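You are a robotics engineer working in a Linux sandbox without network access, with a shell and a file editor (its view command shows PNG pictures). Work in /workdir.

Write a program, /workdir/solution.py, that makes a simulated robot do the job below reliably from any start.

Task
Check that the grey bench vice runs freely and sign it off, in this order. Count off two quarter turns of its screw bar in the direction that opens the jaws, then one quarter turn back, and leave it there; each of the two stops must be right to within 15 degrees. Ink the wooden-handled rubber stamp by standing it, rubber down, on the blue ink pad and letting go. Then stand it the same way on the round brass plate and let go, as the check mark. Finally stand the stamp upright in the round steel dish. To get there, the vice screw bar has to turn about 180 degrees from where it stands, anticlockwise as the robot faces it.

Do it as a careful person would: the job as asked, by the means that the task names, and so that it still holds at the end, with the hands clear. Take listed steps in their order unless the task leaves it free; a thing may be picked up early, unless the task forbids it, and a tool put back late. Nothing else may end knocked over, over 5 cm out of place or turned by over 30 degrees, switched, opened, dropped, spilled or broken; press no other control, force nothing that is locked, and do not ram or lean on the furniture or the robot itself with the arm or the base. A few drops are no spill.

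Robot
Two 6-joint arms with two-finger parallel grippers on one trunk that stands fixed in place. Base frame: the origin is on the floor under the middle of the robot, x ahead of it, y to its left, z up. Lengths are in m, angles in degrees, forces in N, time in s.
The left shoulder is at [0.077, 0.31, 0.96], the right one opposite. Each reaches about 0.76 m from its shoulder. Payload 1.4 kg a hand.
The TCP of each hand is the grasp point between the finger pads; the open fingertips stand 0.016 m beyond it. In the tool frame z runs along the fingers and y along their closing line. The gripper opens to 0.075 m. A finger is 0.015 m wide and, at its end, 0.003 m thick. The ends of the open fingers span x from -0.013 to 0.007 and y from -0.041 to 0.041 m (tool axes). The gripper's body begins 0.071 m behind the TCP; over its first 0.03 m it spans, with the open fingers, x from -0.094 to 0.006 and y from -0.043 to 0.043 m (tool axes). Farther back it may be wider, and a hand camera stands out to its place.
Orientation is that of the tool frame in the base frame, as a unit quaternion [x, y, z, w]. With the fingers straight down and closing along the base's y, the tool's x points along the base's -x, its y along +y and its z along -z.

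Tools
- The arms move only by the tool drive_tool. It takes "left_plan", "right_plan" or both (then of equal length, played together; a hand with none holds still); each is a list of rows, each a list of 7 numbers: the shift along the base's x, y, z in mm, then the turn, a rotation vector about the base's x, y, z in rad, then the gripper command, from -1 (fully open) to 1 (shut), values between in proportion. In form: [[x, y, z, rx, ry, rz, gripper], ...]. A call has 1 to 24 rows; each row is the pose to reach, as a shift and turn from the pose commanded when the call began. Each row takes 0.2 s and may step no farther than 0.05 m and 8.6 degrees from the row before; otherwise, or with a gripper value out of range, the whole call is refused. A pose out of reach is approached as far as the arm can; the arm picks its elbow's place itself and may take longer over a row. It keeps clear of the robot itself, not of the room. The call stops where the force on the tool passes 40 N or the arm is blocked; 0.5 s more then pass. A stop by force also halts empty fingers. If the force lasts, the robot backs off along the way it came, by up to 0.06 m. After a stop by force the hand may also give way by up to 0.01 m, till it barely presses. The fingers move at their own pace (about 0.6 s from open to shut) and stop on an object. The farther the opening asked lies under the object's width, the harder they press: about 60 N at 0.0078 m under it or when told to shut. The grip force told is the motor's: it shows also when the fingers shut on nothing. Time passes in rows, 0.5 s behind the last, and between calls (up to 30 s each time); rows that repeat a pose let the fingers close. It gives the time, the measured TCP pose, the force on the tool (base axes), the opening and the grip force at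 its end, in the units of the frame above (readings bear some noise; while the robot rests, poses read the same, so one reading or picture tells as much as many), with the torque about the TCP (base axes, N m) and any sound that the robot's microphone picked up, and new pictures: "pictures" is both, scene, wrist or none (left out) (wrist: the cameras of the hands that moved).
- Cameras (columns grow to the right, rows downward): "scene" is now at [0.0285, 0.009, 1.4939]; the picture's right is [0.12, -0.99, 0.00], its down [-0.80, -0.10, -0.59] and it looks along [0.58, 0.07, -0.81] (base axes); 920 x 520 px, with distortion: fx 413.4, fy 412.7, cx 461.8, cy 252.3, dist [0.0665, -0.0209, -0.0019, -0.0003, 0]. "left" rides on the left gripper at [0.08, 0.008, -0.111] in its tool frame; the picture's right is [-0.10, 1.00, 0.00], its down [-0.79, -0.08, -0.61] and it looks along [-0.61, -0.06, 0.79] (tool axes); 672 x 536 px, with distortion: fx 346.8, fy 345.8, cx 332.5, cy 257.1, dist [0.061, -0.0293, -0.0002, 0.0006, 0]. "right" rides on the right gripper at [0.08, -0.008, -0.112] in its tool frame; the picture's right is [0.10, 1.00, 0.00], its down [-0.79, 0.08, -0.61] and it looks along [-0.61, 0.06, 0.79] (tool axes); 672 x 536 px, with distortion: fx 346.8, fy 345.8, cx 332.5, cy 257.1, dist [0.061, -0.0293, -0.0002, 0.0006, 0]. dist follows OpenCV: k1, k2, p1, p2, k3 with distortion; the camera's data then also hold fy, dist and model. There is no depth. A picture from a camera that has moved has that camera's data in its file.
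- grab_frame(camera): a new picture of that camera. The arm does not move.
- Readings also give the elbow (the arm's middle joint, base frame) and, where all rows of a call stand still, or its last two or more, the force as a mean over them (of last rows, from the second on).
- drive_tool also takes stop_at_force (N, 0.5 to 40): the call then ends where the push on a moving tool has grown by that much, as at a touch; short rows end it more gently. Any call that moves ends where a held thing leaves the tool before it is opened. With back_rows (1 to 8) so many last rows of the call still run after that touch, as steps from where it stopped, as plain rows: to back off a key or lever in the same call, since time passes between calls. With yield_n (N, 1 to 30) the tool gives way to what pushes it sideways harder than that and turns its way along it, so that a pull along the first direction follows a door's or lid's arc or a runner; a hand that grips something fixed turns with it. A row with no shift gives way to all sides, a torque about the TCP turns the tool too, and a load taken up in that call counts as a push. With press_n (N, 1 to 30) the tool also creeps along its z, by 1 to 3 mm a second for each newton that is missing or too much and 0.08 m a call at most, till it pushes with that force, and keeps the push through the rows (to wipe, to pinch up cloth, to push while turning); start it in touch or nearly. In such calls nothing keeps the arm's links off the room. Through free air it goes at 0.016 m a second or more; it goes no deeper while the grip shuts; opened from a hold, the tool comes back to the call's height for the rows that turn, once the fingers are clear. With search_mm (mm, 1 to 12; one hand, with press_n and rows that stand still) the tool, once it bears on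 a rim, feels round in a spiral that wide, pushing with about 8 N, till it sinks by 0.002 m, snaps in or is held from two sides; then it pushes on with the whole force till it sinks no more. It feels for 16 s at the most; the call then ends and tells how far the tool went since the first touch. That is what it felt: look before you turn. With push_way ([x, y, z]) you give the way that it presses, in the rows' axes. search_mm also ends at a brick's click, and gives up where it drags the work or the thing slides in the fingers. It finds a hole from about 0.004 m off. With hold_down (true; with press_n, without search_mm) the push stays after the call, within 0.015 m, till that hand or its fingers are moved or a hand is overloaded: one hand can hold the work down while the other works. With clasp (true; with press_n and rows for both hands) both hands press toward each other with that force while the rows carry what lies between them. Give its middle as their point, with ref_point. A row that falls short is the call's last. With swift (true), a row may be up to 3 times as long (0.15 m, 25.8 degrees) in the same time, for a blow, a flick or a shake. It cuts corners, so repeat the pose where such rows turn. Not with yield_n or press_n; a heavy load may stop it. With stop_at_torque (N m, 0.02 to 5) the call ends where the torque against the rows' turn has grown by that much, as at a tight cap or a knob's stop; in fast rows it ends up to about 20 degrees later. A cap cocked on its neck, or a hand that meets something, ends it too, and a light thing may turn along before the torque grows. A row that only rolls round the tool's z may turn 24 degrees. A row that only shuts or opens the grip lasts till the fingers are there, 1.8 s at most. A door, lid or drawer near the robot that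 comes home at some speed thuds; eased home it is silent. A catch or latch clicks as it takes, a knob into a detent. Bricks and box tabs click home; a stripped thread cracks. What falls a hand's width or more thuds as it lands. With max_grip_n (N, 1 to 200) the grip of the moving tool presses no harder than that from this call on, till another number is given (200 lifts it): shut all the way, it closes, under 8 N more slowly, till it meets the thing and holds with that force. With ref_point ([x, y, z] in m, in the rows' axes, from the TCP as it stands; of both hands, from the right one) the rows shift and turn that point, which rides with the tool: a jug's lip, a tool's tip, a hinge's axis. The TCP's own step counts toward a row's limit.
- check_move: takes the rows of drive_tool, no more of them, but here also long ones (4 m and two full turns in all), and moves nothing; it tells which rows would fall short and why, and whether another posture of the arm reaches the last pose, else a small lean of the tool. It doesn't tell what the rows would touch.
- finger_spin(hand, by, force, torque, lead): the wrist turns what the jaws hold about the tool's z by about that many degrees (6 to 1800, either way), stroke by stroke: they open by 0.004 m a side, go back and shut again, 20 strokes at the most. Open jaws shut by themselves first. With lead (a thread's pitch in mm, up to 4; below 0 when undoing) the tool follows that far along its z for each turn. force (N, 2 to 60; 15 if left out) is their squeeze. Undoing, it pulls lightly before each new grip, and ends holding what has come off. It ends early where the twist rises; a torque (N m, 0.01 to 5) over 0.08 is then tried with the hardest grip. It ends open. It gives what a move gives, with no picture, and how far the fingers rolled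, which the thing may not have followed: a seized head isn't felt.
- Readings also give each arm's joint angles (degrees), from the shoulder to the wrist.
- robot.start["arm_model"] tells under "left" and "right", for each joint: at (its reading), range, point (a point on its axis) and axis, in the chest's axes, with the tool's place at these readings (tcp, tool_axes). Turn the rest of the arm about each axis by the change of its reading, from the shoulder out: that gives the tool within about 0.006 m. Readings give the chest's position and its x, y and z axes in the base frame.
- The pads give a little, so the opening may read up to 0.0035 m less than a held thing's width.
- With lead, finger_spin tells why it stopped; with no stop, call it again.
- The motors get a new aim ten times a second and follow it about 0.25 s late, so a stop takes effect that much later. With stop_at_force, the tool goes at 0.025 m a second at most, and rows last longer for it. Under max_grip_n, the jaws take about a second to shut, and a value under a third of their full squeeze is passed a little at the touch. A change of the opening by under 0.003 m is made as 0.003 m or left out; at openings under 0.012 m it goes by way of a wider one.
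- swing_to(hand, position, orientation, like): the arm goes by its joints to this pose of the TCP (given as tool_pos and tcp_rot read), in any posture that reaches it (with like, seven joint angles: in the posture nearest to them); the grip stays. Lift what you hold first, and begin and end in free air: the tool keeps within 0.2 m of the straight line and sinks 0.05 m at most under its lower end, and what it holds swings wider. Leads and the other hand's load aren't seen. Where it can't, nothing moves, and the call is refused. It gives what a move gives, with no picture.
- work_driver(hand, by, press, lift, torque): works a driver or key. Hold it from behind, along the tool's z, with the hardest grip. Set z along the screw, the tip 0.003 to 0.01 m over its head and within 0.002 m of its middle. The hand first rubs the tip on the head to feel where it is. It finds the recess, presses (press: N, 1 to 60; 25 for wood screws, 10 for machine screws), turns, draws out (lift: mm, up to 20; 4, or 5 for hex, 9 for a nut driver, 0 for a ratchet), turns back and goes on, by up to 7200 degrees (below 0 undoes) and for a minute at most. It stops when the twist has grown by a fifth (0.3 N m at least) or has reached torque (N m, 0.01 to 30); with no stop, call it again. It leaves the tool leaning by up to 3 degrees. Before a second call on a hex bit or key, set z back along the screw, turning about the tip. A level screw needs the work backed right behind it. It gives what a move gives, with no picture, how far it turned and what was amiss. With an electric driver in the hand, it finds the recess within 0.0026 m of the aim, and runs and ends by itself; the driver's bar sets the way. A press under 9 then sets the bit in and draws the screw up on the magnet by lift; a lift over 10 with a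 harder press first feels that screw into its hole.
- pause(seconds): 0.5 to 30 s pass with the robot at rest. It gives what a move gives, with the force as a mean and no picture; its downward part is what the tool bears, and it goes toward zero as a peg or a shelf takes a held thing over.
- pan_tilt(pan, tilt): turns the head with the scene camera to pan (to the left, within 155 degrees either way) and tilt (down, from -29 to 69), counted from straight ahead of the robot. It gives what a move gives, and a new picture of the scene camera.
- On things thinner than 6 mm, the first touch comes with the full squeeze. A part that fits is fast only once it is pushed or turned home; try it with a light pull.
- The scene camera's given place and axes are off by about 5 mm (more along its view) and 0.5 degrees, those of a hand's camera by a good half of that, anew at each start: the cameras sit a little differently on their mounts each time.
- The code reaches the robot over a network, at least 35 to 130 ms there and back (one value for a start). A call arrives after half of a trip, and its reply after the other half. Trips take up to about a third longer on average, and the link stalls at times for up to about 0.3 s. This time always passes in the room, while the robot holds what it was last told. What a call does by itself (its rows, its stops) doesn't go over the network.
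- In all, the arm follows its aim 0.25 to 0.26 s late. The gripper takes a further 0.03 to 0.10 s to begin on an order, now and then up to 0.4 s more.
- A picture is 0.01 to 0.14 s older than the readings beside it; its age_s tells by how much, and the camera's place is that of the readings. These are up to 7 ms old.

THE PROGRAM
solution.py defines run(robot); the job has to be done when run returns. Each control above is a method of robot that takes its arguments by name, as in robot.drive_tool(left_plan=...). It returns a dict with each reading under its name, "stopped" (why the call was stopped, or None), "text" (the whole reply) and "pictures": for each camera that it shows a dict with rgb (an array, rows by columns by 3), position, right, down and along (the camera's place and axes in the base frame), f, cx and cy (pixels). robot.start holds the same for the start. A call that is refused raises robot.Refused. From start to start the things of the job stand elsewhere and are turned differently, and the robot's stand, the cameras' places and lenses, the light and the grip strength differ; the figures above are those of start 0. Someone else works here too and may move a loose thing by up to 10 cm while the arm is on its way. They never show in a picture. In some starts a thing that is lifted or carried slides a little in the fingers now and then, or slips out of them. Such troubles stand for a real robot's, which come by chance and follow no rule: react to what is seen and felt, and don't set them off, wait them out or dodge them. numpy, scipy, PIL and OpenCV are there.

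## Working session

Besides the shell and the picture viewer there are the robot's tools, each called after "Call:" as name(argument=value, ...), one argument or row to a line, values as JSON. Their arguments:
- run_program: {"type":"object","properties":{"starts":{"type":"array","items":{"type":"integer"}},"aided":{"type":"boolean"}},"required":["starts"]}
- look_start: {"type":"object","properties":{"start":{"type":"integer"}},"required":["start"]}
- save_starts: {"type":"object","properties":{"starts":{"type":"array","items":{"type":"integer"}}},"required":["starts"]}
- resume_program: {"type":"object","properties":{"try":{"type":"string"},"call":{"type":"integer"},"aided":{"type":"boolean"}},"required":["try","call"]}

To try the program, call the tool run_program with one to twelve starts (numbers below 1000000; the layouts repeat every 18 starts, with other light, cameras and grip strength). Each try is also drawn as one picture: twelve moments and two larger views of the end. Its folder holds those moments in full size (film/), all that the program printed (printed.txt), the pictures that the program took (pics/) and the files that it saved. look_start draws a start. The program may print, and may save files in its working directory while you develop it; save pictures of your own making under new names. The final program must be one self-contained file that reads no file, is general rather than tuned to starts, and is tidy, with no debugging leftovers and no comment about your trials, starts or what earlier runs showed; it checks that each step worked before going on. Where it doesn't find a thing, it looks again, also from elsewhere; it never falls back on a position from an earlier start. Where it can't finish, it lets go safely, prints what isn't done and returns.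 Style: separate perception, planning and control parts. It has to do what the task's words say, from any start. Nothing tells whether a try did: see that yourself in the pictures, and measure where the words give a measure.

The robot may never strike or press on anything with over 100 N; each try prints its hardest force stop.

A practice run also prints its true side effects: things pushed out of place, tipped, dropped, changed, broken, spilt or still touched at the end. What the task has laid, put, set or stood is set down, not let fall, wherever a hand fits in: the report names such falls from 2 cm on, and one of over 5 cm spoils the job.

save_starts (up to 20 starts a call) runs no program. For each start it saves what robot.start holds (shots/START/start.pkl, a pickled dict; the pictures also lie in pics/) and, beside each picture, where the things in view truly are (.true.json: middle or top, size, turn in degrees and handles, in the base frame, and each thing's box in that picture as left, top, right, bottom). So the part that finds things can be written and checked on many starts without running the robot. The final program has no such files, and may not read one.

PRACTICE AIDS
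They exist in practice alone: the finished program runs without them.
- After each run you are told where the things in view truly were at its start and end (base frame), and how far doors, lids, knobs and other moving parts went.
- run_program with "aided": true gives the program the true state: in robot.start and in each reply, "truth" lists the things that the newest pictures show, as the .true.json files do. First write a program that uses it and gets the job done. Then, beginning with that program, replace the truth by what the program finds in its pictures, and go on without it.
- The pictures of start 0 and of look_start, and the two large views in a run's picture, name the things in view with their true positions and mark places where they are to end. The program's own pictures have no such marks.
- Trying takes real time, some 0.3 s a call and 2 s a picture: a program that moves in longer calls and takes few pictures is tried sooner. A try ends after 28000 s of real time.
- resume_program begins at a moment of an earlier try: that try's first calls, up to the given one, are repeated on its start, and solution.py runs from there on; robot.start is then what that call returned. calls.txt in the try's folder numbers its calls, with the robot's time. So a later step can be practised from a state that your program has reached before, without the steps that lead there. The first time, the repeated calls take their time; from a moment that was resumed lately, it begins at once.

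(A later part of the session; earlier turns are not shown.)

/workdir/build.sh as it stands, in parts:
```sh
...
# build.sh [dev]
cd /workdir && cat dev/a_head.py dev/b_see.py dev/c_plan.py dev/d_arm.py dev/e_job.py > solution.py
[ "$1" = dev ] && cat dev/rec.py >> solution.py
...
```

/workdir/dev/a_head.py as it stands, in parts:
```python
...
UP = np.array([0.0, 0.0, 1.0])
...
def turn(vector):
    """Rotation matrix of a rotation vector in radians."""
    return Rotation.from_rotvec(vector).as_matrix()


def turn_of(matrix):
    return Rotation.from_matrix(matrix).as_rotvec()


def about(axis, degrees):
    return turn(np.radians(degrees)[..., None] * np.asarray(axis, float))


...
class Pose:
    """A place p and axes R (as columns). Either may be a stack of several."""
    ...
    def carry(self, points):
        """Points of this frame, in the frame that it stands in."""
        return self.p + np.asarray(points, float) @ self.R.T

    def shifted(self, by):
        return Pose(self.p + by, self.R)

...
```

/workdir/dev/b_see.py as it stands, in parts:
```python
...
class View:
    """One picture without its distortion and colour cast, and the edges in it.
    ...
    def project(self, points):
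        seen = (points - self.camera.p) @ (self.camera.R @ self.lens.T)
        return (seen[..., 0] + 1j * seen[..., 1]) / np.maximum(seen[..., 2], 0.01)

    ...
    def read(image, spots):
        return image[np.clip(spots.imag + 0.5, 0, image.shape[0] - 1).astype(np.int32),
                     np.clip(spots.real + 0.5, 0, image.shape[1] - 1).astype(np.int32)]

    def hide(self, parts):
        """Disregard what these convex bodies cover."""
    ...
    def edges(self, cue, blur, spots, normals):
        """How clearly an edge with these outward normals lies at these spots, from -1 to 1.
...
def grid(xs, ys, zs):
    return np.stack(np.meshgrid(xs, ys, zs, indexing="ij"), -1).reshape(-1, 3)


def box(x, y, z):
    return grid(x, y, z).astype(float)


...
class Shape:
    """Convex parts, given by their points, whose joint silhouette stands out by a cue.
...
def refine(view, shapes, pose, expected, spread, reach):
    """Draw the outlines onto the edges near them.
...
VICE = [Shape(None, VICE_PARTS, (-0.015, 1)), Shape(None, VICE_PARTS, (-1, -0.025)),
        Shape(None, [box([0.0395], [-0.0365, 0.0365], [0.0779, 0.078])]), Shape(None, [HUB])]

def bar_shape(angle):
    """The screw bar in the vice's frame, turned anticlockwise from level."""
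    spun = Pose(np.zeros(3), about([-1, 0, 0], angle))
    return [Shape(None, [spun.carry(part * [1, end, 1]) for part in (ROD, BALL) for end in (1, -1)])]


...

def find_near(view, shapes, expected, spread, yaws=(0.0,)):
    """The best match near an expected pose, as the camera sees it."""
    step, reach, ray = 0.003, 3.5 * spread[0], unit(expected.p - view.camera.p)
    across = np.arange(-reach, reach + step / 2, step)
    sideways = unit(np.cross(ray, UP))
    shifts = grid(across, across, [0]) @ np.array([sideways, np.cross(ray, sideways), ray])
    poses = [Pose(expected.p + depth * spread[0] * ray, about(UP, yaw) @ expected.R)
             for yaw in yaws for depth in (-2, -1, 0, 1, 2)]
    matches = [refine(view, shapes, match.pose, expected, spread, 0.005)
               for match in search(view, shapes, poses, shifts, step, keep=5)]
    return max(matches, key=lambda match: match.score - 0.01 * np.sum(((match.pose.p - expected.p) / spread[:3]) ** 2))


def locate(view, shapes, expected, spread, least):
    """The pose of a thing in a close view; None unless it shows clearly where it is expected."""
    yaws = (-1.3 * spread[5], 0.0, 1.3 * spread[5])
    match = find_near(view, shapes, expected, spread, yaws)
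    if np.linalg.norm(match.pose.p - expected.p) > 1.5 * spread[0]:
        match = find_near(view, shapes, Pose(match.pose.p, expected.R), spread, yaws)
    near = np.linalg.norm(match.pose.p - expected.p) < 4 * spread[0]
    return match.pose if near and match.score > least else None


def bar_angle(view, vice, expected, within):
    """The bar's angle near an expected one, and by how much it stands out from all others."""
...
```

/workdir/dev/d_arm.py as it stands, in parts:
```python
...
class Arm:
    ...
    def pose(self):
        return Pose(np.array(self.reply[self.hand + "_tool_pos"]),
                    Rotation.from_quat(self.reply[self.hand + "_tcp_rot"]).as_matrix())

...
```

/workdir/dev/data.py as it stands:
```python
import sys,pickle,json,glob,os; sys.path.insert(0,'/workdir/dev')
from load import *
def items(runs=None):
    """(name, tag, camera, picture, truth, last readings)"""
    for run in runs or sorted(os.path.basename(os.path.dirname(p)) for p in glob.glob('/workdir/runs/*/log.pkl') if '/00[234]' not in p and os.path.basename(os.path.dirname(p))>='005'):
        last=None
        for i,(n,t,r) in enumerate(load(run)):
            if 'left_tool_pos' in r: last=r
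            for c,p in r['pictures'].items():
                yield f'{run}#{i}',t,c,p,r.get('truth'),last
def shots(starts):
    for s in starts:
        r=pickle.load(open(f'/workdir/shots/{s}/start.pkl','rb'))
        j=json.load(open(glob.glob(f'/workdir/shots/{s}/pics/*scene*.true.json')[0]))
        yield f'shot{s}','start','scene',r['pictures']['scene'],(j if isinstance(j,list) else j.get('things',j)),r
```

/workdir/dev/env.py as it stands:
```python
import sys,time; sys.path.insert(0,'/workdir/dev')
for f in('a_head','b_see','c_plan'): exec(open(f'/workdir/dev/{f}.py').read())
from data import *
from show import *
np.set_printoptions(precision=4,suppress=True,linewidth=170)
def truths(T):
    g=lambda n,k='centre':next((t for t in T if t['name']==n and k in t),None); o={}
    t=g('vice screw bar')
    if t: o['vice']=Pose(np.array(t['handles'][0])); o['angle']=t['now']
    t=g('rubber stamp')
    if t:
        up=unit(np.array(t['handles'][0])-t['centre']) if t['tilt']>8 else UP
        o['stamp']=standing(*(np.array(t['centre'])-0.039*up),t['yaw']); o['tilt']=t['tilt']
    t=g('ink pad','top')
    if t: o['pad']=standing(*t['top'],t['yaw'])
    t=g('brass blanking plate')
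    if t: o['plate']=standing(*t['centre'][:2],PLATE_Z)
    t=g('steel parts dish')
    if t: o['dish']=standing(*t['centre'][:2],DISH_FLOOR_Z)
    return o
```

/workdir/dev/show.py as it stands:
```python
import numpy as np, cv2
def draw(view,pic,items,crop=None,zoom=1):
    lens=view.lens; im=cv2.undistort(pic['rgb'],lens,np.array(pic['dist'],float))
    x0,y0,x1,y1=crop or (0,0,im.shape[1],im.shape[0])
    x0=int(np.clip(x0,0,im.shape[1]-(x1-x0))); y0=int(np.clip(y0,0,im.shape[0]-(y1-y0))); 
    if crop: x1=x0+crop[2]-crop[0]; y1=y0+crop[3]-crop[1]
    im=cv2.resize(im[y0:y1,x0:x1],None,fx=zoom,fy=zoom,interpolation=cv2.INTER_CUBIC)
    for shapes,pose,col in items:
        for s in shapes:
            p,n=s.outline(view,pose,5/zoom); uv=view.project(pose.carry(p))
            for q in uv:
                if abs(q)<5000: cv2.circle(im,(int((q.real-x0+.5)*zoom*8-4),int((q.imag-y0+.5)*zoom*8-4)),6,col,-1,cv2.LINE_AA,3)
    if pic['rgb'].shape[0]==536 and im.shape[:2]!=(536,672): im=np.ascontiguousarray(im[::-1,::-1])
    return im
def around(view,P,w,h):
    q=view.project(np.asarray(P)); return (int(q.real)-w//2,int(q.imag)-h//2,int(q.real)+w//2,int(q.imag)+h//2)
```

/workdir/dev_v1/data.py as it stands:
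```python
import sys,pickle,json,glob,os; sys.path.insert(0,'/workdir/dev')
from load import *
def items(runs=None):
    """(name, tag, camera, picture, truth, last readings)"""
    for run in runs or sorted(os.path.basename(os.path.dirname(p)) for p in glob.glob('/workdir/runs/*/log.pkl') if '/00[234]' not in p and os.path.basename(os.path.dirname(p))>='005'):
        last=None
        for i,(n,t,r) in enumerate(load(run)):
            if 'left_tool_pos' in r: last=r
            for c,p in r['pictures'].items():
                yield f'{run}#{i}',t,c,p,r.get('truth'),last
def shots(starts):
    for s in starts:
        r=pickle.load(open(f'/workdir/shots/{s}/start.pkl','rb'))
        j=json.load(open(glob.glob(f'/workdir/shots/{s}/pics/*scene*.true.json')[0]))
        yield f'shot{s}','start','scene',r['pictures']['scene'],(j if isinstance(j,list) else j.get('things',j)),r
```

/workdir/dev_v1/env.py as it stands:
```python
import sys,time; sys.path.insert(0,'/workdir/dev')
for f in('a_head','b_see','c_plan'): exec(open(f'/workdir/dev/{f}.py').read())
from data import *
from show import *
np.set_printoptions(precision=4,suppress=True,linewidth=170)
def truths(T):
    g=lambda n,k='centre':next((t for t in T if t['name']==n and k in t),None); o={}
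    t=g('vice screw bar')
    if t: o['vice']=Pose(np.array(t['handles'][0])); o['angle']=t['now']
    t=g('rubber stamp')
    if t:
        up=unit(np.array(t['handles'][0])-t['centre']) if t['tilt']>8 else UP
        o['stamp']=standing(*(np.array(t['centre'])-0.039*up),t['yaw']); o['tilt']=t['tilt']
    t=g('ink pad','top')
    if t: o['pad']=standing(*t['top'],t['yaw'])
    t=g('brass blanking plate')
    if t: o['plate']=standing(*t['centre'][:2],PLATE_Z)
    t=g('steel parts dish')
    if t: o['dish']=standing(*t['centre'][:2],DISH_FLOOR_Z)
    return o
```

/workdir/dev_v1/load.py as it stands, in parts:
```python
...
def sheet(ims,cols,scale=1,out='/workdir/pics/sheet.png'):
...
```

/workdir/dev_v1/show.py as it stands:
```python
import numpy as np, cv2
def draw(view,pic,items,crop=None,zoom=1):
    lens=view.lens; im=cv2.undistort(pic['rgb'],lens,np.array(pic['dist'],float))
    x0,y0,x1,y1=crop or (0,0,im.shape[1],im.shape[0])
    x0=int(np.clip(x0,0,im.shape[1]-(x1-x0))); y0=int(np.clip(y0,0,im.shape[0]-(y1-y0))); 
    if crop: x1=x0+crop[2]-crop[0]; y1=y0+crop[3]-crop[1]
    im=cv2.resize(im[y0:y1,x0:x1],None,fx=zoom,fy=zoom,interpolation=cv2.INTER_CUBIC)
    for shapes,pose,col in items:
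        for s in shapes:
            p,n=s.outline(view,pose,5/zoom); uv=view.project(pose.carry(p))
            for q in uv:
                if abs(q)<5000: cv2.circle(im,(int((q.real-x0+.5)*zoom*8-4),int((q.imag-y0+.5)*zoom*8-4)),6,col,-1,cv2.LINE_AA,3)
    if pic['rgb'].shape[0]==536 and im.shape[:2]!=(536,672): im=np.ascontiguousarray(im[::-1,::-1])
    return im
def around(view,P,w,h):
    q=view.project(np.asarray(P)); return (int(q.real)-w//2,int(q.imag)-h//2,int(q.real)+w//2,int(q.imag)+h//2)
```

View /workdir/pics/sheet.png

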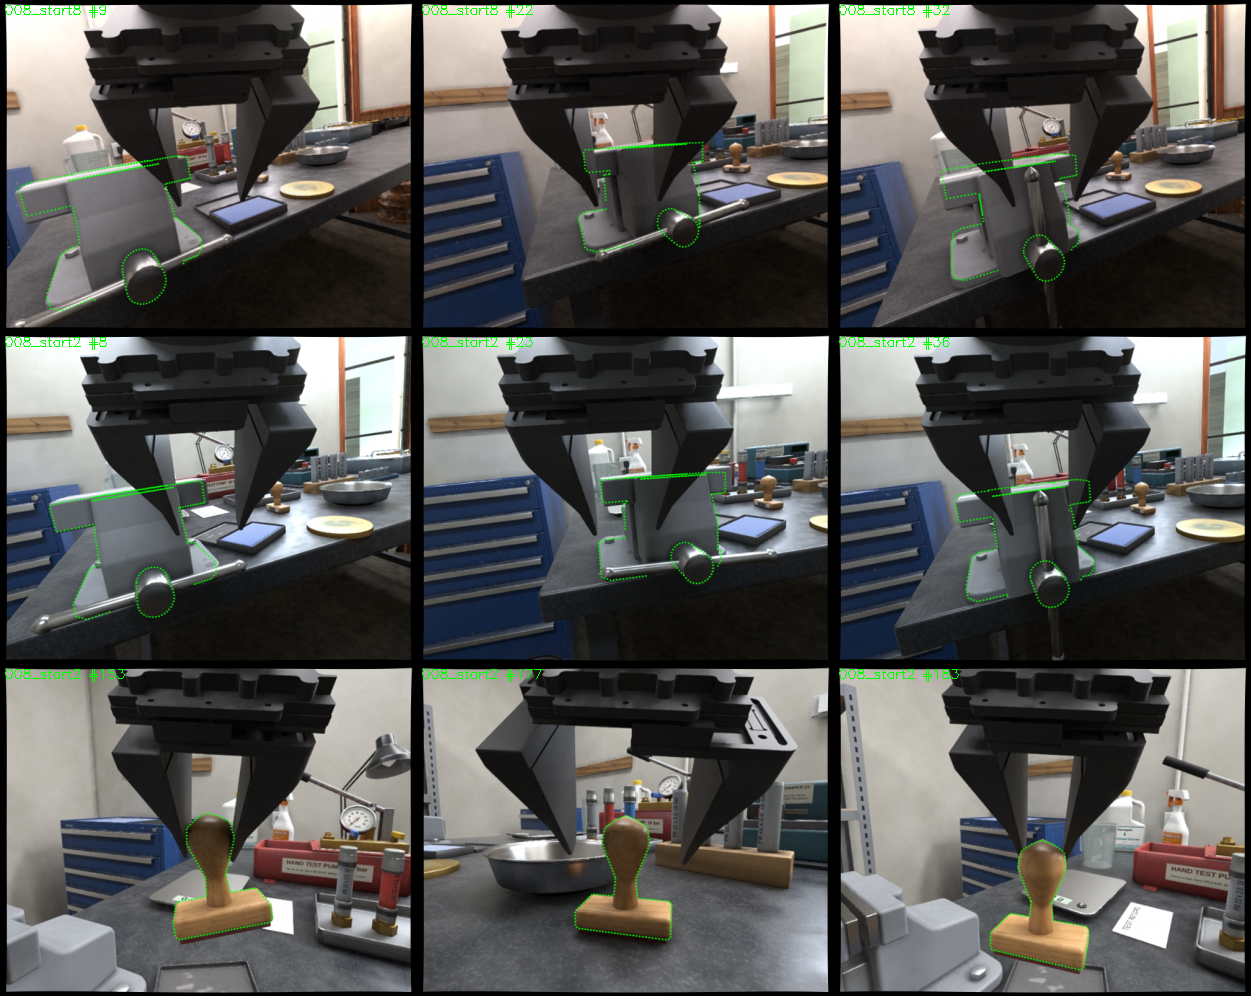

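```bash
cd /workdir && cat > dev/t24.py <<'EOF'
exec(open('dev/env.py').read())
def fingers(hand,gap):
    g=gap/2
    return [hand.carry(np.array([[.008,g-.001,.018],[-.014,g-.001,.018],[.008,g+.006,.018],[-.014,g+.006,.018],[.008,g-.001,-.07],[-.06,g-.001,-.07],[.008,g+.044,-.06],[-.06,g+.044,-.06]])*[1,s,1]) for s in(1,-1)]
for name,tag,c,p,T,last in items():
    if c!='left' or not (tag in('viceview','viceend') or tag.endswith('sight.look')): continue
    tr=truths(T)
    if 'vice' not in tr: continue
    H=Pose(np.array(last['left_tool_pos']),Rotation.from_quat(last['left_tcp_rot']).as_matrix()); V=tr['vice']; out=f"{name:16s} a{tr['angle']:5.0f}"
    for mask,rs in((0,3),(1,8)):
        v=View(p)
        if mask: v.hide(fingers(H,last['left_finger_gap']))
        m=find_near(v,VICE+bar_shape(tr['angle']),V,(.01,.01,.01,rs,rs,rs),(-4,0,4))
        m2=refine(v,VICE,m.pose,V,(.02,.02,.02,rs,rs,rs),.004)
        felt=H.p+m.pose.R.T@(m.pose.p-H.p)
        out+=f" | {m.score:.2f} d{(1000*(m.pose.p-V.p)).round().astype(int)} r{np.degrees(turn_of(m.pose.R)).round(1)} felt{(1000*(felt-V.p)).round().astype(int)} e{bar_angle(v,m.pose,tr['angle'],30)[0]-tr['angle']:.1f}/{bar_angle(v,m2.pose,tr['angle'],30)[0]-tr['angle']:.1f}"
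    print(out)
EOF
python3 dev/t24.py
```

```text
005_start0#8     a    0 | 0.49 d[-2 -4  8] r[-3.1  2.6  1.7] felt[ 1 -1 10] e0.0/1.2 | 0.58 d[-2 -4  8] r[-3.6  2.   1.7] felt[ 0 -1  9] e-0.6/0.6
005_start0#25    a   89 | 0.42 d[-4 -3 10] r[-1.8  3.4  1.2] felt[ 1 -2 13] e-0.2/-0.3 | 0.47 d[-1 -4 10] r[-2.1  4.   1.7] felt[ 3 -3 14] e-0.5/-1.1
005_start5#8     a    0 | 0.49 d[ 1  0 -3] r[-0.1  1.8  0.1] felt[ 4  0 -1] e-0.8/-1.1 | 0.57 d[ 1  0 -2] r[-0.1  2.1  0.1] felt[ 4  0 -1] e-0.7/-0.9
005_start5#28    a   93 | 0.41 d[-3  0 -3] r[ 0.9  1.6 -0.5] felt[-1 -1 -1] e-0.9/-1.8 | 0.48 d[ 1  0 -3] r[ 1.5  1.5 -1. ] felt[ 3 -1 -2] e-0.2/-1.9
006_start12#8    a    0 | 0.45 d[-3 -1 -6] r[-1.4  1.5 -1.3] felt[ 0  2 -6] e-0.5/-0.8 | 0.50 d[-3 -1 -6] r[-1.5  1.7 -1.5] felt[ 0  2 -5] e-0.1/-1.0
006_start12#25   a   91 | 0.37 d[-7 -1 -7] r[-1.   1.8 -1.5] felt[-4  1 -5] e-0.3/-1.0 | 0.40 d[-6 -1 -6] r[-1.   2.  -1.6] felt[-3  2 -5] e-0.3/-1.8
006_start17#8    a    0 | 0.45 d[-4 -2  3] r[ 0.2  3.4 -0.2] felt[ 0 -2  5] e0.3/5.2 | 0.52 d[-4 -1  3] r[-0.4  0.9 -0.9] felt[-3  0  3] e0.2/6.8
006_start17#25   a   90 | 0.37 d[-5 -2  2] r[-0.3  0.3 -0.8] felt[-4 -1  3] e-0.7/-1.2 | 0.41 d[-7 -2  3] r[-0.1  0.3 -1.1] felt[-7 -1  3] e-0.3/-2.8
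006_start2#8     a   -0 | 0.48 d[-1 -7 17] r[-2.7  0.9  0.6] felt[ 0 -4 17] e1.3/4.9 | 0.58 d[-1 -7 17] r[-2.8  0.8  0.8] felt[ 0 -4 17] e0.7/2.4
006_start2#25    a  118 | 0.45 d[ 2 -8 17] r[-3.6  2.1  1.5] felt[ 5 -5 19] e0.1/0.4 | 0.55 d[ 3 -8 17] r[-3.7  2.1  1.8] felt[ 5 -6 19] e-0.4/0.1
006_start4#8     a    0 | 0.45 d[-4 -1  6] r[ 0.9  2.7 -0.6] felt[-1 -1  7] e0.1/3.0 | 0.51 d[-4 -1  6] r[ 1.2  2.2 -0.9] felt[-1 -2  7] e0.3/5.3
006_start4#25    a   92 | 0.36 d[-7 -1  5] r[ 0.3 -0.1 -0.6] felt[-7 -1  5] e-0.9/-2.0 | 0.42 d[-7 -1  5] r[ 0.8 -0.2 -1.1] felt[-7 -1  4] e-0.3/-2.5
006_start7#8     a    0 | 0.50 d[ 0  6 -1] r[-0.4  2.2  0.5] felt[3 6 0] e-1.0/-2.0 | 0.57 d[ 0  6 -1] r[-0.2  1.9  0.4] felt[3 6 0] e-0.9/-2.0
006_start7#25    a   92 | 0.41 d[-3  5 -1] r[ 1.   0.9 -0.6] felt[-2  4 -1] e-0.4/-1.0 | 0.45 d[-4  6 -1] r[ 1.3  0.9 -0.9] felt[-3  4  0] e-0.4/-2.1
006_start8#8     a    0 | 0.44 d[ -4 -11  11] r[-4.2 -1.   1.8] felt[-6 -7  9] e1.9/1.3 | 0.56 d[ -1 -12  10] r[-5.4 -1.2  2.8] felt[-3 -7  8] e0.1/-0.9
006_start8#25    a  102 | 0.35 d[ -1 -10  20] r[-2.2  2.7 -0.1] felt[ 2 -7 22] e2.8/5.8 | 0.41 d[ -1 -13  10] r[-4.7 -2.   2.2] felt[-4 -8  7] e0.6/-0.2
008_start2#8     a   -0 | 0.45 d[ -3 -11  10] r[-3.9  0.5  2. ] felt[-1 -8 13] e0.7/1.2 | 0.49 d[  0 -11   9] r[-4.3 -0.7  2. ] felt[ 1 -8 11] e-0.2/-0.4
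008_start2#23    a  177 | 0.41 d[ 4 -4 17] r[-2.2 -0.3  1. ] felt[ 3 -2 15] e0.9/1.9 | 0.51 d[ 15 -10  12] r[-1.3 -2.8  3.2] felt[  8 -11   8] e0.5/0.3
008_start2#36    a   90 | 0.42 d[-1 -7 17] r[-1.8  2.6  0.5] felt[ 2 -5 19] e0.3/-0.6 | 0.54 d[-1 -7 14] r[-2.9 -2.8  0.3] felt[-5 -4 12] e0.0/2.3
008_start8#9     a    0 | 0.41 d[ -6 -13   5] r[-4.3  0.3  2. ] felt[-4 -9  9] e2.5/1.3 | 0.49 d[ -7 -13   4] r[-5.6 -0.4  3. ] felt[-5 -8  9] e0.2/0.9
008_start8#22    a  184 | 0.43 d[ 2 -5 15] r[-2.9  1.3  1.5] felt[ 2 -3 13] e1.0/2.6 | 0.58 d[ 2 -5 15] r[-3.8  1.3  2. ] felt[ 1 -3 12] e-0.0/0.6
008_start8#32    a   89 | 0.30 d[ 3 -9 12] r[0.3 1.6 0.1] felt[ 5 -9 13] e0.5/-0.1 | 0.39 d[ -1 -11  10] r[-4.7 -1.8  1.1] felt[-4 -6  8] e0.6/-0.9
```

```bash
cd /workdir && python3 - <<'EOF'
b=open('dev/b_see.py').read()
b=b.replace('''def find_near(view, shapes, expected, spread, yaws=(0.0,)):''','''def find_near(view, shapes, expected, spread, turns):''')
b=b.replace('''    poses = [Pose(expected.p + depth * spread[0] * ray, about(UP, yaw) @ expected.R)
             for yaw in yaws for depth in (-2, -1, 0, 1, 2)]''','''    poses = [Pose(expected.p + depth * spread[0] * ray, turn(np.radians(vector)) @ expected.R)
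             for vector in turns for depth in (-2, -1, 0, 1, 2)]''')
b=b.replace('''    yaws = (-1.3 * spread[5], 0.0, 1.3 * spread[5])
    match = find_near(view, shapes, expected, spread, yaws)''','''    turns = grid([0], [0], [-1.3, 0, 1.3]) * spread[5]
    match = find_near(view, shapes, expected, spread, turns)''').replace("expected.R), spread, yaws)","expected.R), spread, turns)")
b=b.replace('''def bar_shape(angle):''','''def finger_parts(gap):
    """The two fingers in the tool frame, with a little to spare."""
    finger = np.concatenate([box([-0.014, 0.008], [-0.001, 0.006], [0.018]), box([-0.06, 0.008], [-0.001, 0.044], [-0.065])])
    return [(finger + [0, gap / 2, 0]) * [1, side, 1] for side in (1, -1)]


def bar_shape(angle):''')
open('dev/b_see.py','w').write(b)
EOF
cat > dev/t25.py <<'EOF'
exec(open('dev/env.py').read())
rng=np.random.default_rng(0); E={}
SP=(.012,.012,.012,6,6,6)
def A(v,V,a):
    for within in(45,30):
        m=find_near(v,VICE+bar_shape(a),V,SP,grid([-4,0,4],[0],[-4,0,4])); a,l=bar_angle(v,m.pose,a,within)
    return m,a,l
def B(v,V,a):
    m=find_near(v,VICE,V,SP,grid([-4,0,4],[0],[-4,0,4])); a,l=bar_angle(v,m.pose,a,45)
    ms=[(refine(v,VICE+bar_shape(a+d),m.pose,V,SP,.005),a+d) for d in(-6,-3,0,3,6)]
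    m,a=max(ms,key=lambda q:q[0].score); a,l=bar_angle(v,m.pose,a,30)
    return m,a,l
def C(v,V,a):
    m=find_near(v,VICE,V,SP,grid([-4,0,4],[0],[-4,0,4])); a,l=bar_angle(v,m.pose,a,45)
    for k in range(3):
        m=refine(v,VICE+bar_shape(a),m.pose,V,SP,.004); a,l=bar_angle(v,m.pose,a,30)
    return m,a,l
for name,tag,c,p,T,last in items():
    if c!='left' or not (tag in('viceview','viceend') or tag.endswith('sight.look')): continue
    tr=truths(T)
    if 'vice' not in tr: continue
    H=Pose(np.array(last['left_tool_pos']),Rotation.from_quat(last['left_tcp_rot']).as_matrix()); V=tr['vice']; out=f"{name:16s} a{tr['angle']:5.0f}"
    v=View(p); v.hide([H.carry(q) for q in finger_parts(last['left_finger_gap'])]); a0=tr['angle']+rng.choice([-6,6,-3,3]); V0=V.shifted(rng.normal(0,.006,3)*[1,1,0])
    for f in(A,B,C):
        t0=time.time(); m,a,l=f(v,V0,a0); felt=H.p+m.pose.R.T@(m.pose.p-H.p)
        out+=f" | {m.score:.2f} {l:.2f} felt{(1000*(felt-V.p)).round().astype(int)} e{a-tr['angle']:.1f}"; E.setdefault(f.__name__,[]).append([abs(a-tr['angle']),m.score,time.time()-t0])
    print(out)
for k,e in E.items(): print(k,np.mean(e,0),np.max(e,0),np.min(e,0))
EOF
python3 dev/t25.py
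```

```text
005_start0#8     a    0 | 0.58 0.46 felt[ 0 -1 11] e0.5 | 0.58 0.47 felt[ 0 -1 11] e-0.3 | 0.57 0.47 felt[ 0  0 11] e-1.5
005_start0#25    a   89 | 0.50 0.34 felt[-4  1  7] e-2.6 | 0.45 0.29 felt[ 8  1 13] e-3.7 | 0.45 0.25 felt[ 6 -3 14] e-1.6
005_start5#8     a    0 | 0.53 0.46 felt[ 5 -1  1] e1.4 | 0.57 0.49 felt[ 4  1 -1] e-1.4 | 0.57 0.49 felt[ 4  1 -1] e-1.8
005_start5#28    a   93 | 0.47 0.27 felt[ 1  1 -1] e-3.0 | 0.47 0.28 felt[ 1  1 -1] e-2.9 | 0.47 0.27 felt[ 0  1 -1] e-2.8
006_start12#8    a    0 | 0.49 0.47 felt[-2  1 -4] e1.4 | 0.50 0.45 felt[ 0  2 -6] e-0.8 | 0.50 0.46 felt[ 0  2 -6] e-0.7
006_start12#25   a   91 | 0.40 0.26 felt[-5  4 -4] e-2.7 | 0.41 0.26 felt[-6  4 -4] e-2.3 | 0.41 0.26 felt[-6  4 -4] e-2.4
006_start17#8    a    0 | 0.50 0.47 felt[-1 -1  2] e-3.4 | 0.46 0.26 felt[ 6 -2  8] e6.3 | 0.46 0.22 felt[ 8 -3  8] e6.9
006_start17#25   a   90 | 0.41 0.32 felt[-3  2  3] e-4.0 | 0.41 0.32 felt[-7  1  4] e-2.7 | 0.42 0.32 felt[-7  1  4] e-2.6
006_start2#8     a   -0 | 0.57 0.44 felt[ 0 -8 15] e5.7 | 0.54 0.26 felt[ 5 -5 17] e6.5 | 0.52 0.26 felt[ 8 -5 18] e6.2
006_start2#25    a  118 | 0.56 0.26 felt[ 7 -1 19] e-2.2 | 0.54 0.27 felt[ 4 -6 19] e0.3 | 0.53 0.27 felt[ 6 -5 19] e-0.3
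006_start4#8     a    0 | 0.51 0.45 felt[-2 -5  7] e4.2 | 0.47 0.34 felt[ 1 -2  9] e1.1 | 0.47 0.18 felt[ 7 -2 10] e6.0
006_start4#25    a   92 | 0.44 0.31 felt[-4  1  5] e-2.4 | 0.43 0.31 felt[-3  1  5] e-2.8 | 0.43 0.31 felt[-3  1  4] e-2.2
006_start7#8     a    0 | 0.55 0.51 felt[ 3  5 -2] e-3.8 | 0.57 0.50 felt[3 6 0] e-1.7 | 0.55 0.49 felt[ 4  6 -1] e-3.2
006_start7#25    a   92 | 0.45 0.34 felt[ 1  6 -1] e-2.8 | 0.44 0.34 felt[ 1  7 -1] e-2.9 | 0.45 0.34 felt[ 0  6 -1] e-2.4
006_start8#8     a    0 | 0.55 0.51 felt[ -2 -10  12] e4.4 | 0.49 0.34 felt[ 4 -8 14] e4.7 | 0.46 0.22 felt[ 8 -4 15] e6.6
006_start8#25    a  102 | 0.42 0.27 felt[  8 -14  17] e2.6 | 0.44 0.25 felt[12 -9 19] e-2.3 | 0.44 0.25 felt[13 -8 19] e-2.8
008_start2#8     a   -0 | 0.52 0.51 felt[-1 -8  8] e3.1 | 0.49 0.49 felt[ 0 -8  9] e2.1 | 0.48 0.49 felt[ 4 -9 10] e-0.8
008_start2#23    a  177 | 0.48 0.41 felt[ 6 -7 18] e5.3 | 0.51 0.39 felt[  9 -12   8] e0.5 | 0.50 0.39 felt[ 6 -6 17] e3.9
008_start2#36    a   90 | 0.51 0.41 felt[-7 -2 13] e-1.7 | 0.52 0.42 felt[-8 -2 12] e-1.2 | 0.52 0.40 felt[-7 -3 12] e0.0
008_start8#9     a    0 | 0.49 0.47 felt[-4 -6 10] e-2.7 | 0.51 0.48 felt[-4 -8  9] e1.0 | 0.51 0.48 felt[-4 -8  9] e0.8
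008_start8#22    a  184 | 0.58 0.48 felt[ 0 -2 12] e-1.0 | 0.57 0.51 felt[ 2 -6 14] e2.5 | 0.57 0.48 felt[ 1 -2 13] e-0.3
008_start8#32    a   89 | 0.46 0.37 felt[-3 -4  8] e-2.8 | 0.46 0.37 felt[-3 -3  8] e-3.0 | 0.46 0.36 felt[-4 -5  9] e-0.4
A [2.8876 0.4984 2.5206] [5.7338 0.5837 3.7354] [0.4885 0.4024 2.0403]
B [2.4211 0.493  1.2867] [6.5011 0.5816 1.9613] [0.2507 0.4092 1.0702]
C [2.5519 0.4884 1.2367] [6.9199 0.5727 1.9337] [0.0282 0.4079 1.0389]
```

```bash
cd /workdir && cat > dev/t26.py <<'EOF'
exec(open('dev/env.py').read())
ims=[]; SP=(.012,.012,.012,6,6,6)
for name,tag,c,p,T,last in items():
    if name not in('006_start17#8','006_start2#8','006_start8#25','008_start2#23'): continue
    tr=truths(T); H=Pose(np.array(last['left_tool_pos']),Rotation.from_quat(last['left_tcp_rot']).as_matrix()); V=tr['vice']
    v=View(p); v.hide([H.carry(q) for q in finger_parts(last['left_finger_gap'])])
    m=find_near(v,VICE+bar_shape(tr['angle']),V,SP,grid([-4,0,4],[0],[-4,0,4])); m2=find_near(v,VICE,V,SP,grid([-4,0,4],[0],[-4,0,4]))
    p=dict(p); p['rgb']=(255*(p['rgb']/255.)**.55).astype(np.uint8)
    print(name,np.degrees(turn_of(m.pose.R)).round(1),np.degrees(turn_of(m2.pose.R)).round(1),m2.score,refine(v,VICE,m.pose,m.pose,(1e-4,)*3+(.01,)*3,.002).score)
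    ims.append((name,draw(v,p,[(VICE+bar_shape(tr['angle']),m.pose,(0,255,0)),(VICE,m2.pose,(255,0,0))],around(v,V.p+[0,0,.02],420,330),1.5)))
sheet(ims,2,1)
EOF
python3 dev/t26.py
```

```text
006_start17#8 [-0.6  0.5 -0.7] [ 1.4  4.8 -0.5] 0.5089131519483063 0.4826383535495328
006_start2#8 [-2.9  1.   0.9] [-2.3  1.2  0.4] 0.585424394312112 0.599292805369993
006_start8#25 [-5.  -1.4  2.5] [-5.4 -1.2  2.6] 0.4709383796129006 0.46529955885019014
008_start2#23 [-2.6 -0.9  1.6] [-2.1  0.7  4.8] 0.473839448570281 0.44920481197515433
```

View /workdir/pics/sheet.png

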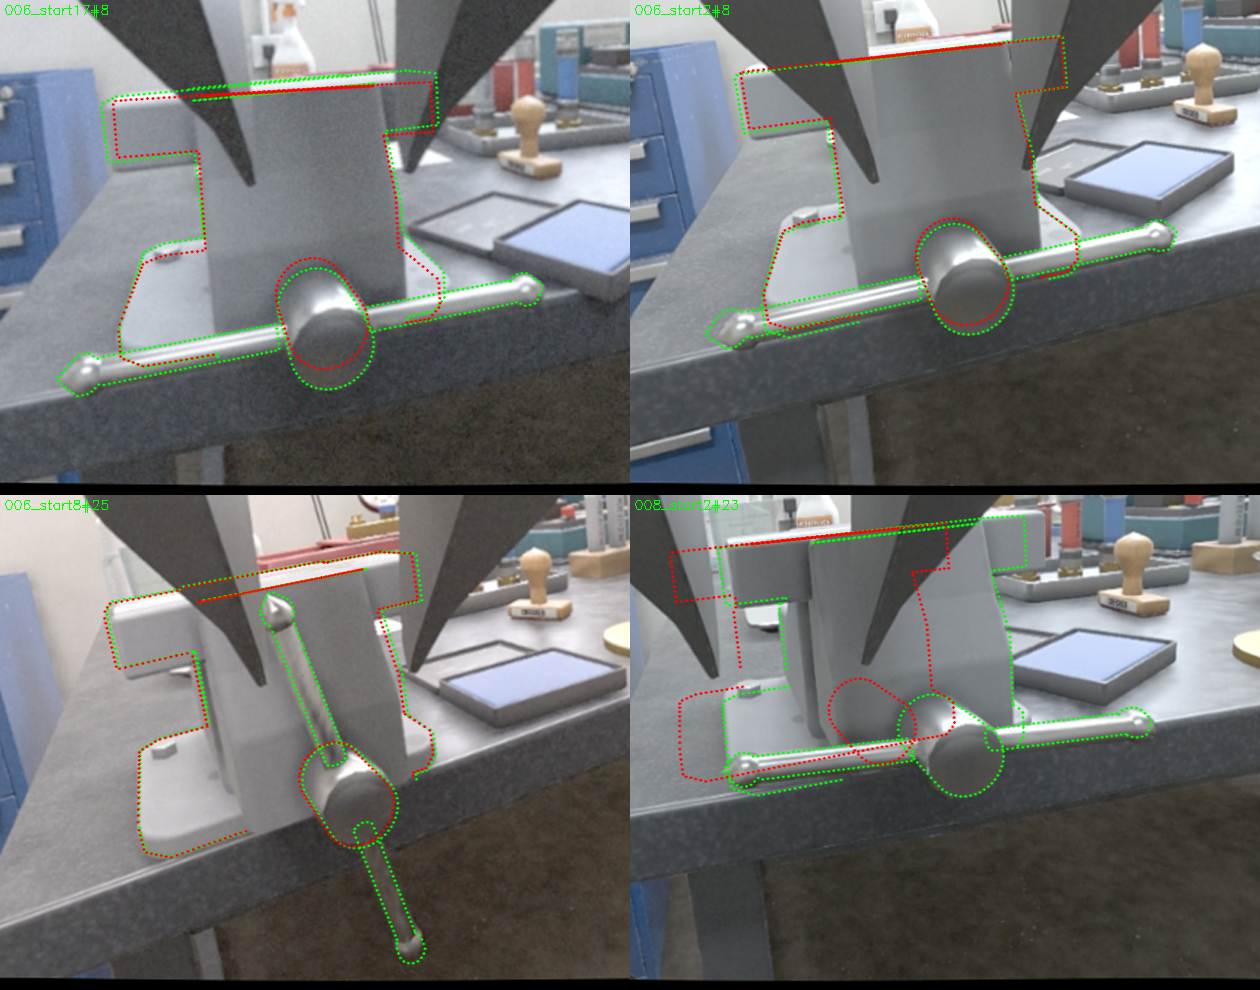

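```bash
cd /workdir && cat > dev/t27.py <<'EOF'
exec(open('dev/env.py').read())
SP=(.012,.012,.012,6,6,6); D=[]
for name,tag,c,p,T,last in items():
    if c!='left' or not (tag in('viceview','viceend') or tag.endswith('sight.look')): continue
    tr=truths(T)
    if 'vice' not in tr: continue
    H=Pose(np.array(last['left_tool_pos']),Rotation.from_quat(last['left_tcp_rot']).as_matrix()); V=tr['vice']
    v=View(p); v.hide([H.carry(q) for q in finger_parts(last['left_finger_gap'])])
    m=find_near(v,VICE+bar_shape(tr['angle']),V,SP,grid([-4,0,4],[0],[-4,0,4]))
    def sc(x,z):
        P=m.pose.carry(grid([x],np.arange(-.15,.07,.003),[z])); s=v.project(P); n=np.gradient(s); n=1j*n/np.abs(n)
        return v.edges(None,1.5,s,n).mean()
    xs=np.arange(.045,.085,.001); top=np.array([sc(x,-.046) for x in xs]); x=xs[top.argmax()]
    zs=np.arange(-.11,-.06,.001); low=np.array([sc(x,z) for z in zs])
    print(name,round(tr['angle']),'x %.3f %.2f'%(x,top.max()),'z %.3f %.2f'%(zs[low.argmax()],low.max()))
EOF
python3 dev/t27.py
```

```text
005_start0#8 0 x 0.081 0.60 z -0.087 0.23
005_start0#25 89 x 0.071 0.60 z -0.090 0.11
005_start5#8 0 x 0.067 0.57 z -0.085 0.17
005_start5#28 93 x 0.074 0.57 z -0.091 0.10
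006_start12#8 0 x 0.067 0.64 z -0.087 0.15
006_start12#25 91 x 0.067 0.68 z -0.082 0.09
006_start17#8 0 x 0.070 0.64 z -0.088 0.12
006_start17#25 90 x 0.070 0.63 z -0.085 0.09
006_start2#8 0 x 0.085 0.64 z -0.088 0.20
006_start2#25 118 x 0.076 0.65 z -0.086 0.12
006_start4#8 0 x 0.080 0.61 z -0.087 0.20
006_start4#25 92 x 0.068 0.65 z -0.081 0.13
006_start7#8 0 x 0.085 0.60 z -0.061 0.26
006_start7#25 92 x 0.072 0.69 z -0.082 0.12
006_start8#8 0 x 0.084 0.73 z -0.061 0.43
006_start8#25 102 x 0.069 0.68 z -0.082 0.12
008_start2#8 0 x 0.074 0.62 z -0.087 0.20
008_start2#23 177 x 0.085 0.65 z -0.091 0.15
008_start2#36 90 x 0.070 0.62 z -0.082 0.10
008_start8#9 0 x 0.085 0.71 z -0.061 0.31
008_start8#22 184 x 0.084 0.65 z -0.085 0.14
008_start8#32 89 x 0.067 0.55 z -0.080 0.11
```

```bash
cd /workdir && cat > dev/t28.py <<'EOF'
exec(open('dev/env.py').read())
rng=np.random.default_rng(int(sys.argv[1])); E={}
EDGE=[Shape(None,[box([.0695,.07],[-.26,-.09],[-.046])])]
def mk(S,rs,ds):
    SP=(.012,.012,.012,rs,rs,rs)
    def D(v,V,a):
        m=find_near(v,S+bar_shape(a),V,SP,grid([-4,0,4],[0],[-4,0,4])); a,l=bar_angle(v,m.pose,a,45)
        ms=[refine(v,S+bar_shape(a+d),m.pose,V,SP,.004) for d in ds]; sc=np.array([q.score for q in ms]); w=np.exp((sc-sc.max())/.005)
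        return ms[sc.argmax()],a+w@ds/w.sum(),l
    return D
def J(S,rs):
    SP=(.012,.012,.012,rs,rs,rs)
    def D(v,V,a):
        ms=[(find_near(v,S+bar_shape(a+d),V,SP,grid([-4,0,4],[0],[0])),a+d) for d in(-6,-2,2,6)]
        m,a=max(ms,key=lambda q:q[0].score); a,l=bar_angle(v,m.pose,a,45)
        return m,a,l
    return D
ds=np.arange(-6,6.1,1.5)
F=dict(d6=mk(VICE,6,ds),e6=mk(VICE+EDGE,6,ds),e4=mk(VICE+EDGE,4,ds),j=J(VICE+EDGE,5))
for name,tag,c,p,T,last in items():
    if c!='left' or not (tag in('viceview','viceend') or tag.endswith('sight.look')): continue
    tr=truths(T)
    if 'vice' not in tr: continue
    H=Pose(np.array(last['left_tool_pos']),Rotation.from_quat(last['left_tcp_rot']).as_matrix()); V=tr['vice']; out=f"{name:16s} a{tr['angle']:5.0f}"
    v=View(p); v.hide([H.carry(q) for q in finger_parts(last['left_finger_gap'])]); a0=tr['angle']+rng.choice([-6,6,-3,3]); V0=V.shifted(rng.normal(0,.006,3)*[1,1,0])
    for k,f in F.items():
        t0=time.time(); m,a,l=f(v,V0,a0); felt=H.p+m.pose.R.T@(m.pose.p-H.p)
        out+=f" | {m.score:.2f} e{a-tr['angle']:4.1f}"; E.setdefault(k,[]).append([abs(a-tr['angle']),m.score,l,time.time()-t0])
    if sys.argv[1]=='0': print(out,flush=True)
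for k,e in E.items(): print(k,np.mean(e,0),np.max(e,0),np.min(e,0))
EOF
export OMP_NUM_THREADS=1 OPENBLAS_NUM_THREADS=1; python3 dev/t28.py 1 > /tmp/o1 & python3 dev/t28.py 0; wait; cat /tmp/o1
```

```text
005_start0#8     a    0 | 0.58 e 0.5 | 0.63 e 1.7 | 0.63 e 1.7 | 0.62 e 0.2
005_start0#25    a   89 | 0.49 e-1.3 | 0.59 e-1.0 | 0.59 e-0.9 | 0.59 e-0.8
005_start5#8     a    0 | 0.58 e 1.0 | 0.63 e 1.1 | 0.63 e 0.9 | 0.63 e 0.7
005_start5#28    a   93 | 0.47 e-1.8 | 0.58 e-1.3 | 0.58 e-1.3 | 0.58 e-1.1
006_start12#8    a    0 | 0.50 e 0.8 | 0.56 e 0.4 | 0.56 e 0.4 | 0.56 e 0.4
006_start12#25   a   91 | 0.42 e-1.4 | 0.51 e-1.1 | 0.50 e-1.0 | 0.51 e-0.9
006_start17#8    a    0 | 0.52 e-2.0 | 0.53 e 1.1 | 0.53 e 1.1 | 0.53 e 1.0
006_start17#25   a   90 | 0.41 e-2.3 | 0.46 e-1.2 | 0.46 e-0.6 | 0.47 e-0.3
006_start2#8     a   -0 | 0.58 e 3.7 | 0.60 e 4.7 | 0.60 e 5.1 | 0.66 e 1.0
006_start2#25    a  118 | 0.53 e-0.3 | 0.62 e-1.9 | 0.62 e-1.7 | 0.62 e-1.4
006_start4#8     a    0 | 0.52 e 2.7 | 0.54 e 5.0 | 0.58 e 0.7 | 0.58 e 0.3
006_start4#25    a   92 | 0.44 e-1.8 | 0.52 e-1.4 | 0.52 e-1.1 | 0.52 e-0.4
006_start7#8     a    0 | 0.57 e-1.2 | 0.60 e-0.4 | 0.60 e-0.1 | 0.61 e 0.5
006_start7#25    a   92 | 0.46 e-1.5 | 0.54 e-1.6 | 0.54 e-1.7 | 0.55 e-1.5
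006_start8#8     a    0 | 0.56 e 3.7 | 0.58 e 0.7 | 0.58 e 1.0 | 0.57 e 0.2
006_start8#25    a  102 | 0.43 e-0.1 | 0.51 e-0.4 | 0.52 e-0.6 | 0.47 e 0.8
008_start2#8     a   -0 | 0.51 e 1.3 | 0.56 e 0.8 | 0.57 e 0.6 | 0.58 e 1.0
008_start2#23    a  177 | 0.50 e 4.0 | 0.57 e 0.8 | 0.56 e 0.8 | 0.56 e 0.3
008_start2#36    a   90 | 0.52 e-0.1 | 0.60 e-0.8 | 0.60 e-0.6 | 0.61 e-0.4
008_start8#9     a    0 | 0.50 e 0.6 | 0.55 e 0.6 | 0.55 e 0.7 | 0.51 e 0.8
008_start8#22    a  184 | 0.58 e 0.6 | 0.61 e-1.5 | 0.59 e-1.0 | 0.63 e-1.3
008_start8#32    a   89 | 0.46 e-2.7 | 0.52 e-1.4 | 0.51 e-1.1 | 0.48 e-1.2
d6 [1.6114 0.5066 0.3976 2.6007] [4.0297 0.5835 0.5115 3.9208] [0.0669 0.4148 0.2623 1.843 ]
e6 [1.4013 0.5637 0.3717 2.8938] [4.9781 0.6321 0.5217 3.9359] [0.3789 0.4646 0.1942 2.0142]
e4 [1.1213 0.5653 0.3699 2.7063] [5.1364 0.6338 0.524  3.9919] [0.1457 0.4647 0.1852 1.9232]
j [0.7369 0.5657 0.4061 3.789 ] [1.4565 0.6579 0.5291 5.5439] [0.1802 0.4712 0.2655 2.7667]
d6 [1.5019 0.5028 0.3722 2.5281] [3.9541 0.5882 0.5511 3.8369] [0.011  0.4017 0.1209 1.9457]
e6 [1.2739 0.5663 0.335  2.6426] [3.9714 0.6601 0.5081 3.8245] [0.2338 0.4668 0.1217 1.9932]
e4 [1.1643 0.5656 0.3473 2.7105] [3.4652 0.6567 0.5134 3.7689] [0.0117 0.4649 0.12   1.9225]
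j [0.6953 0.5655 0.4057 3.6051] [1.2111 0.638  0.5172 4.9911] [0.1329 0.4688 0.2625 2.671 ]
```

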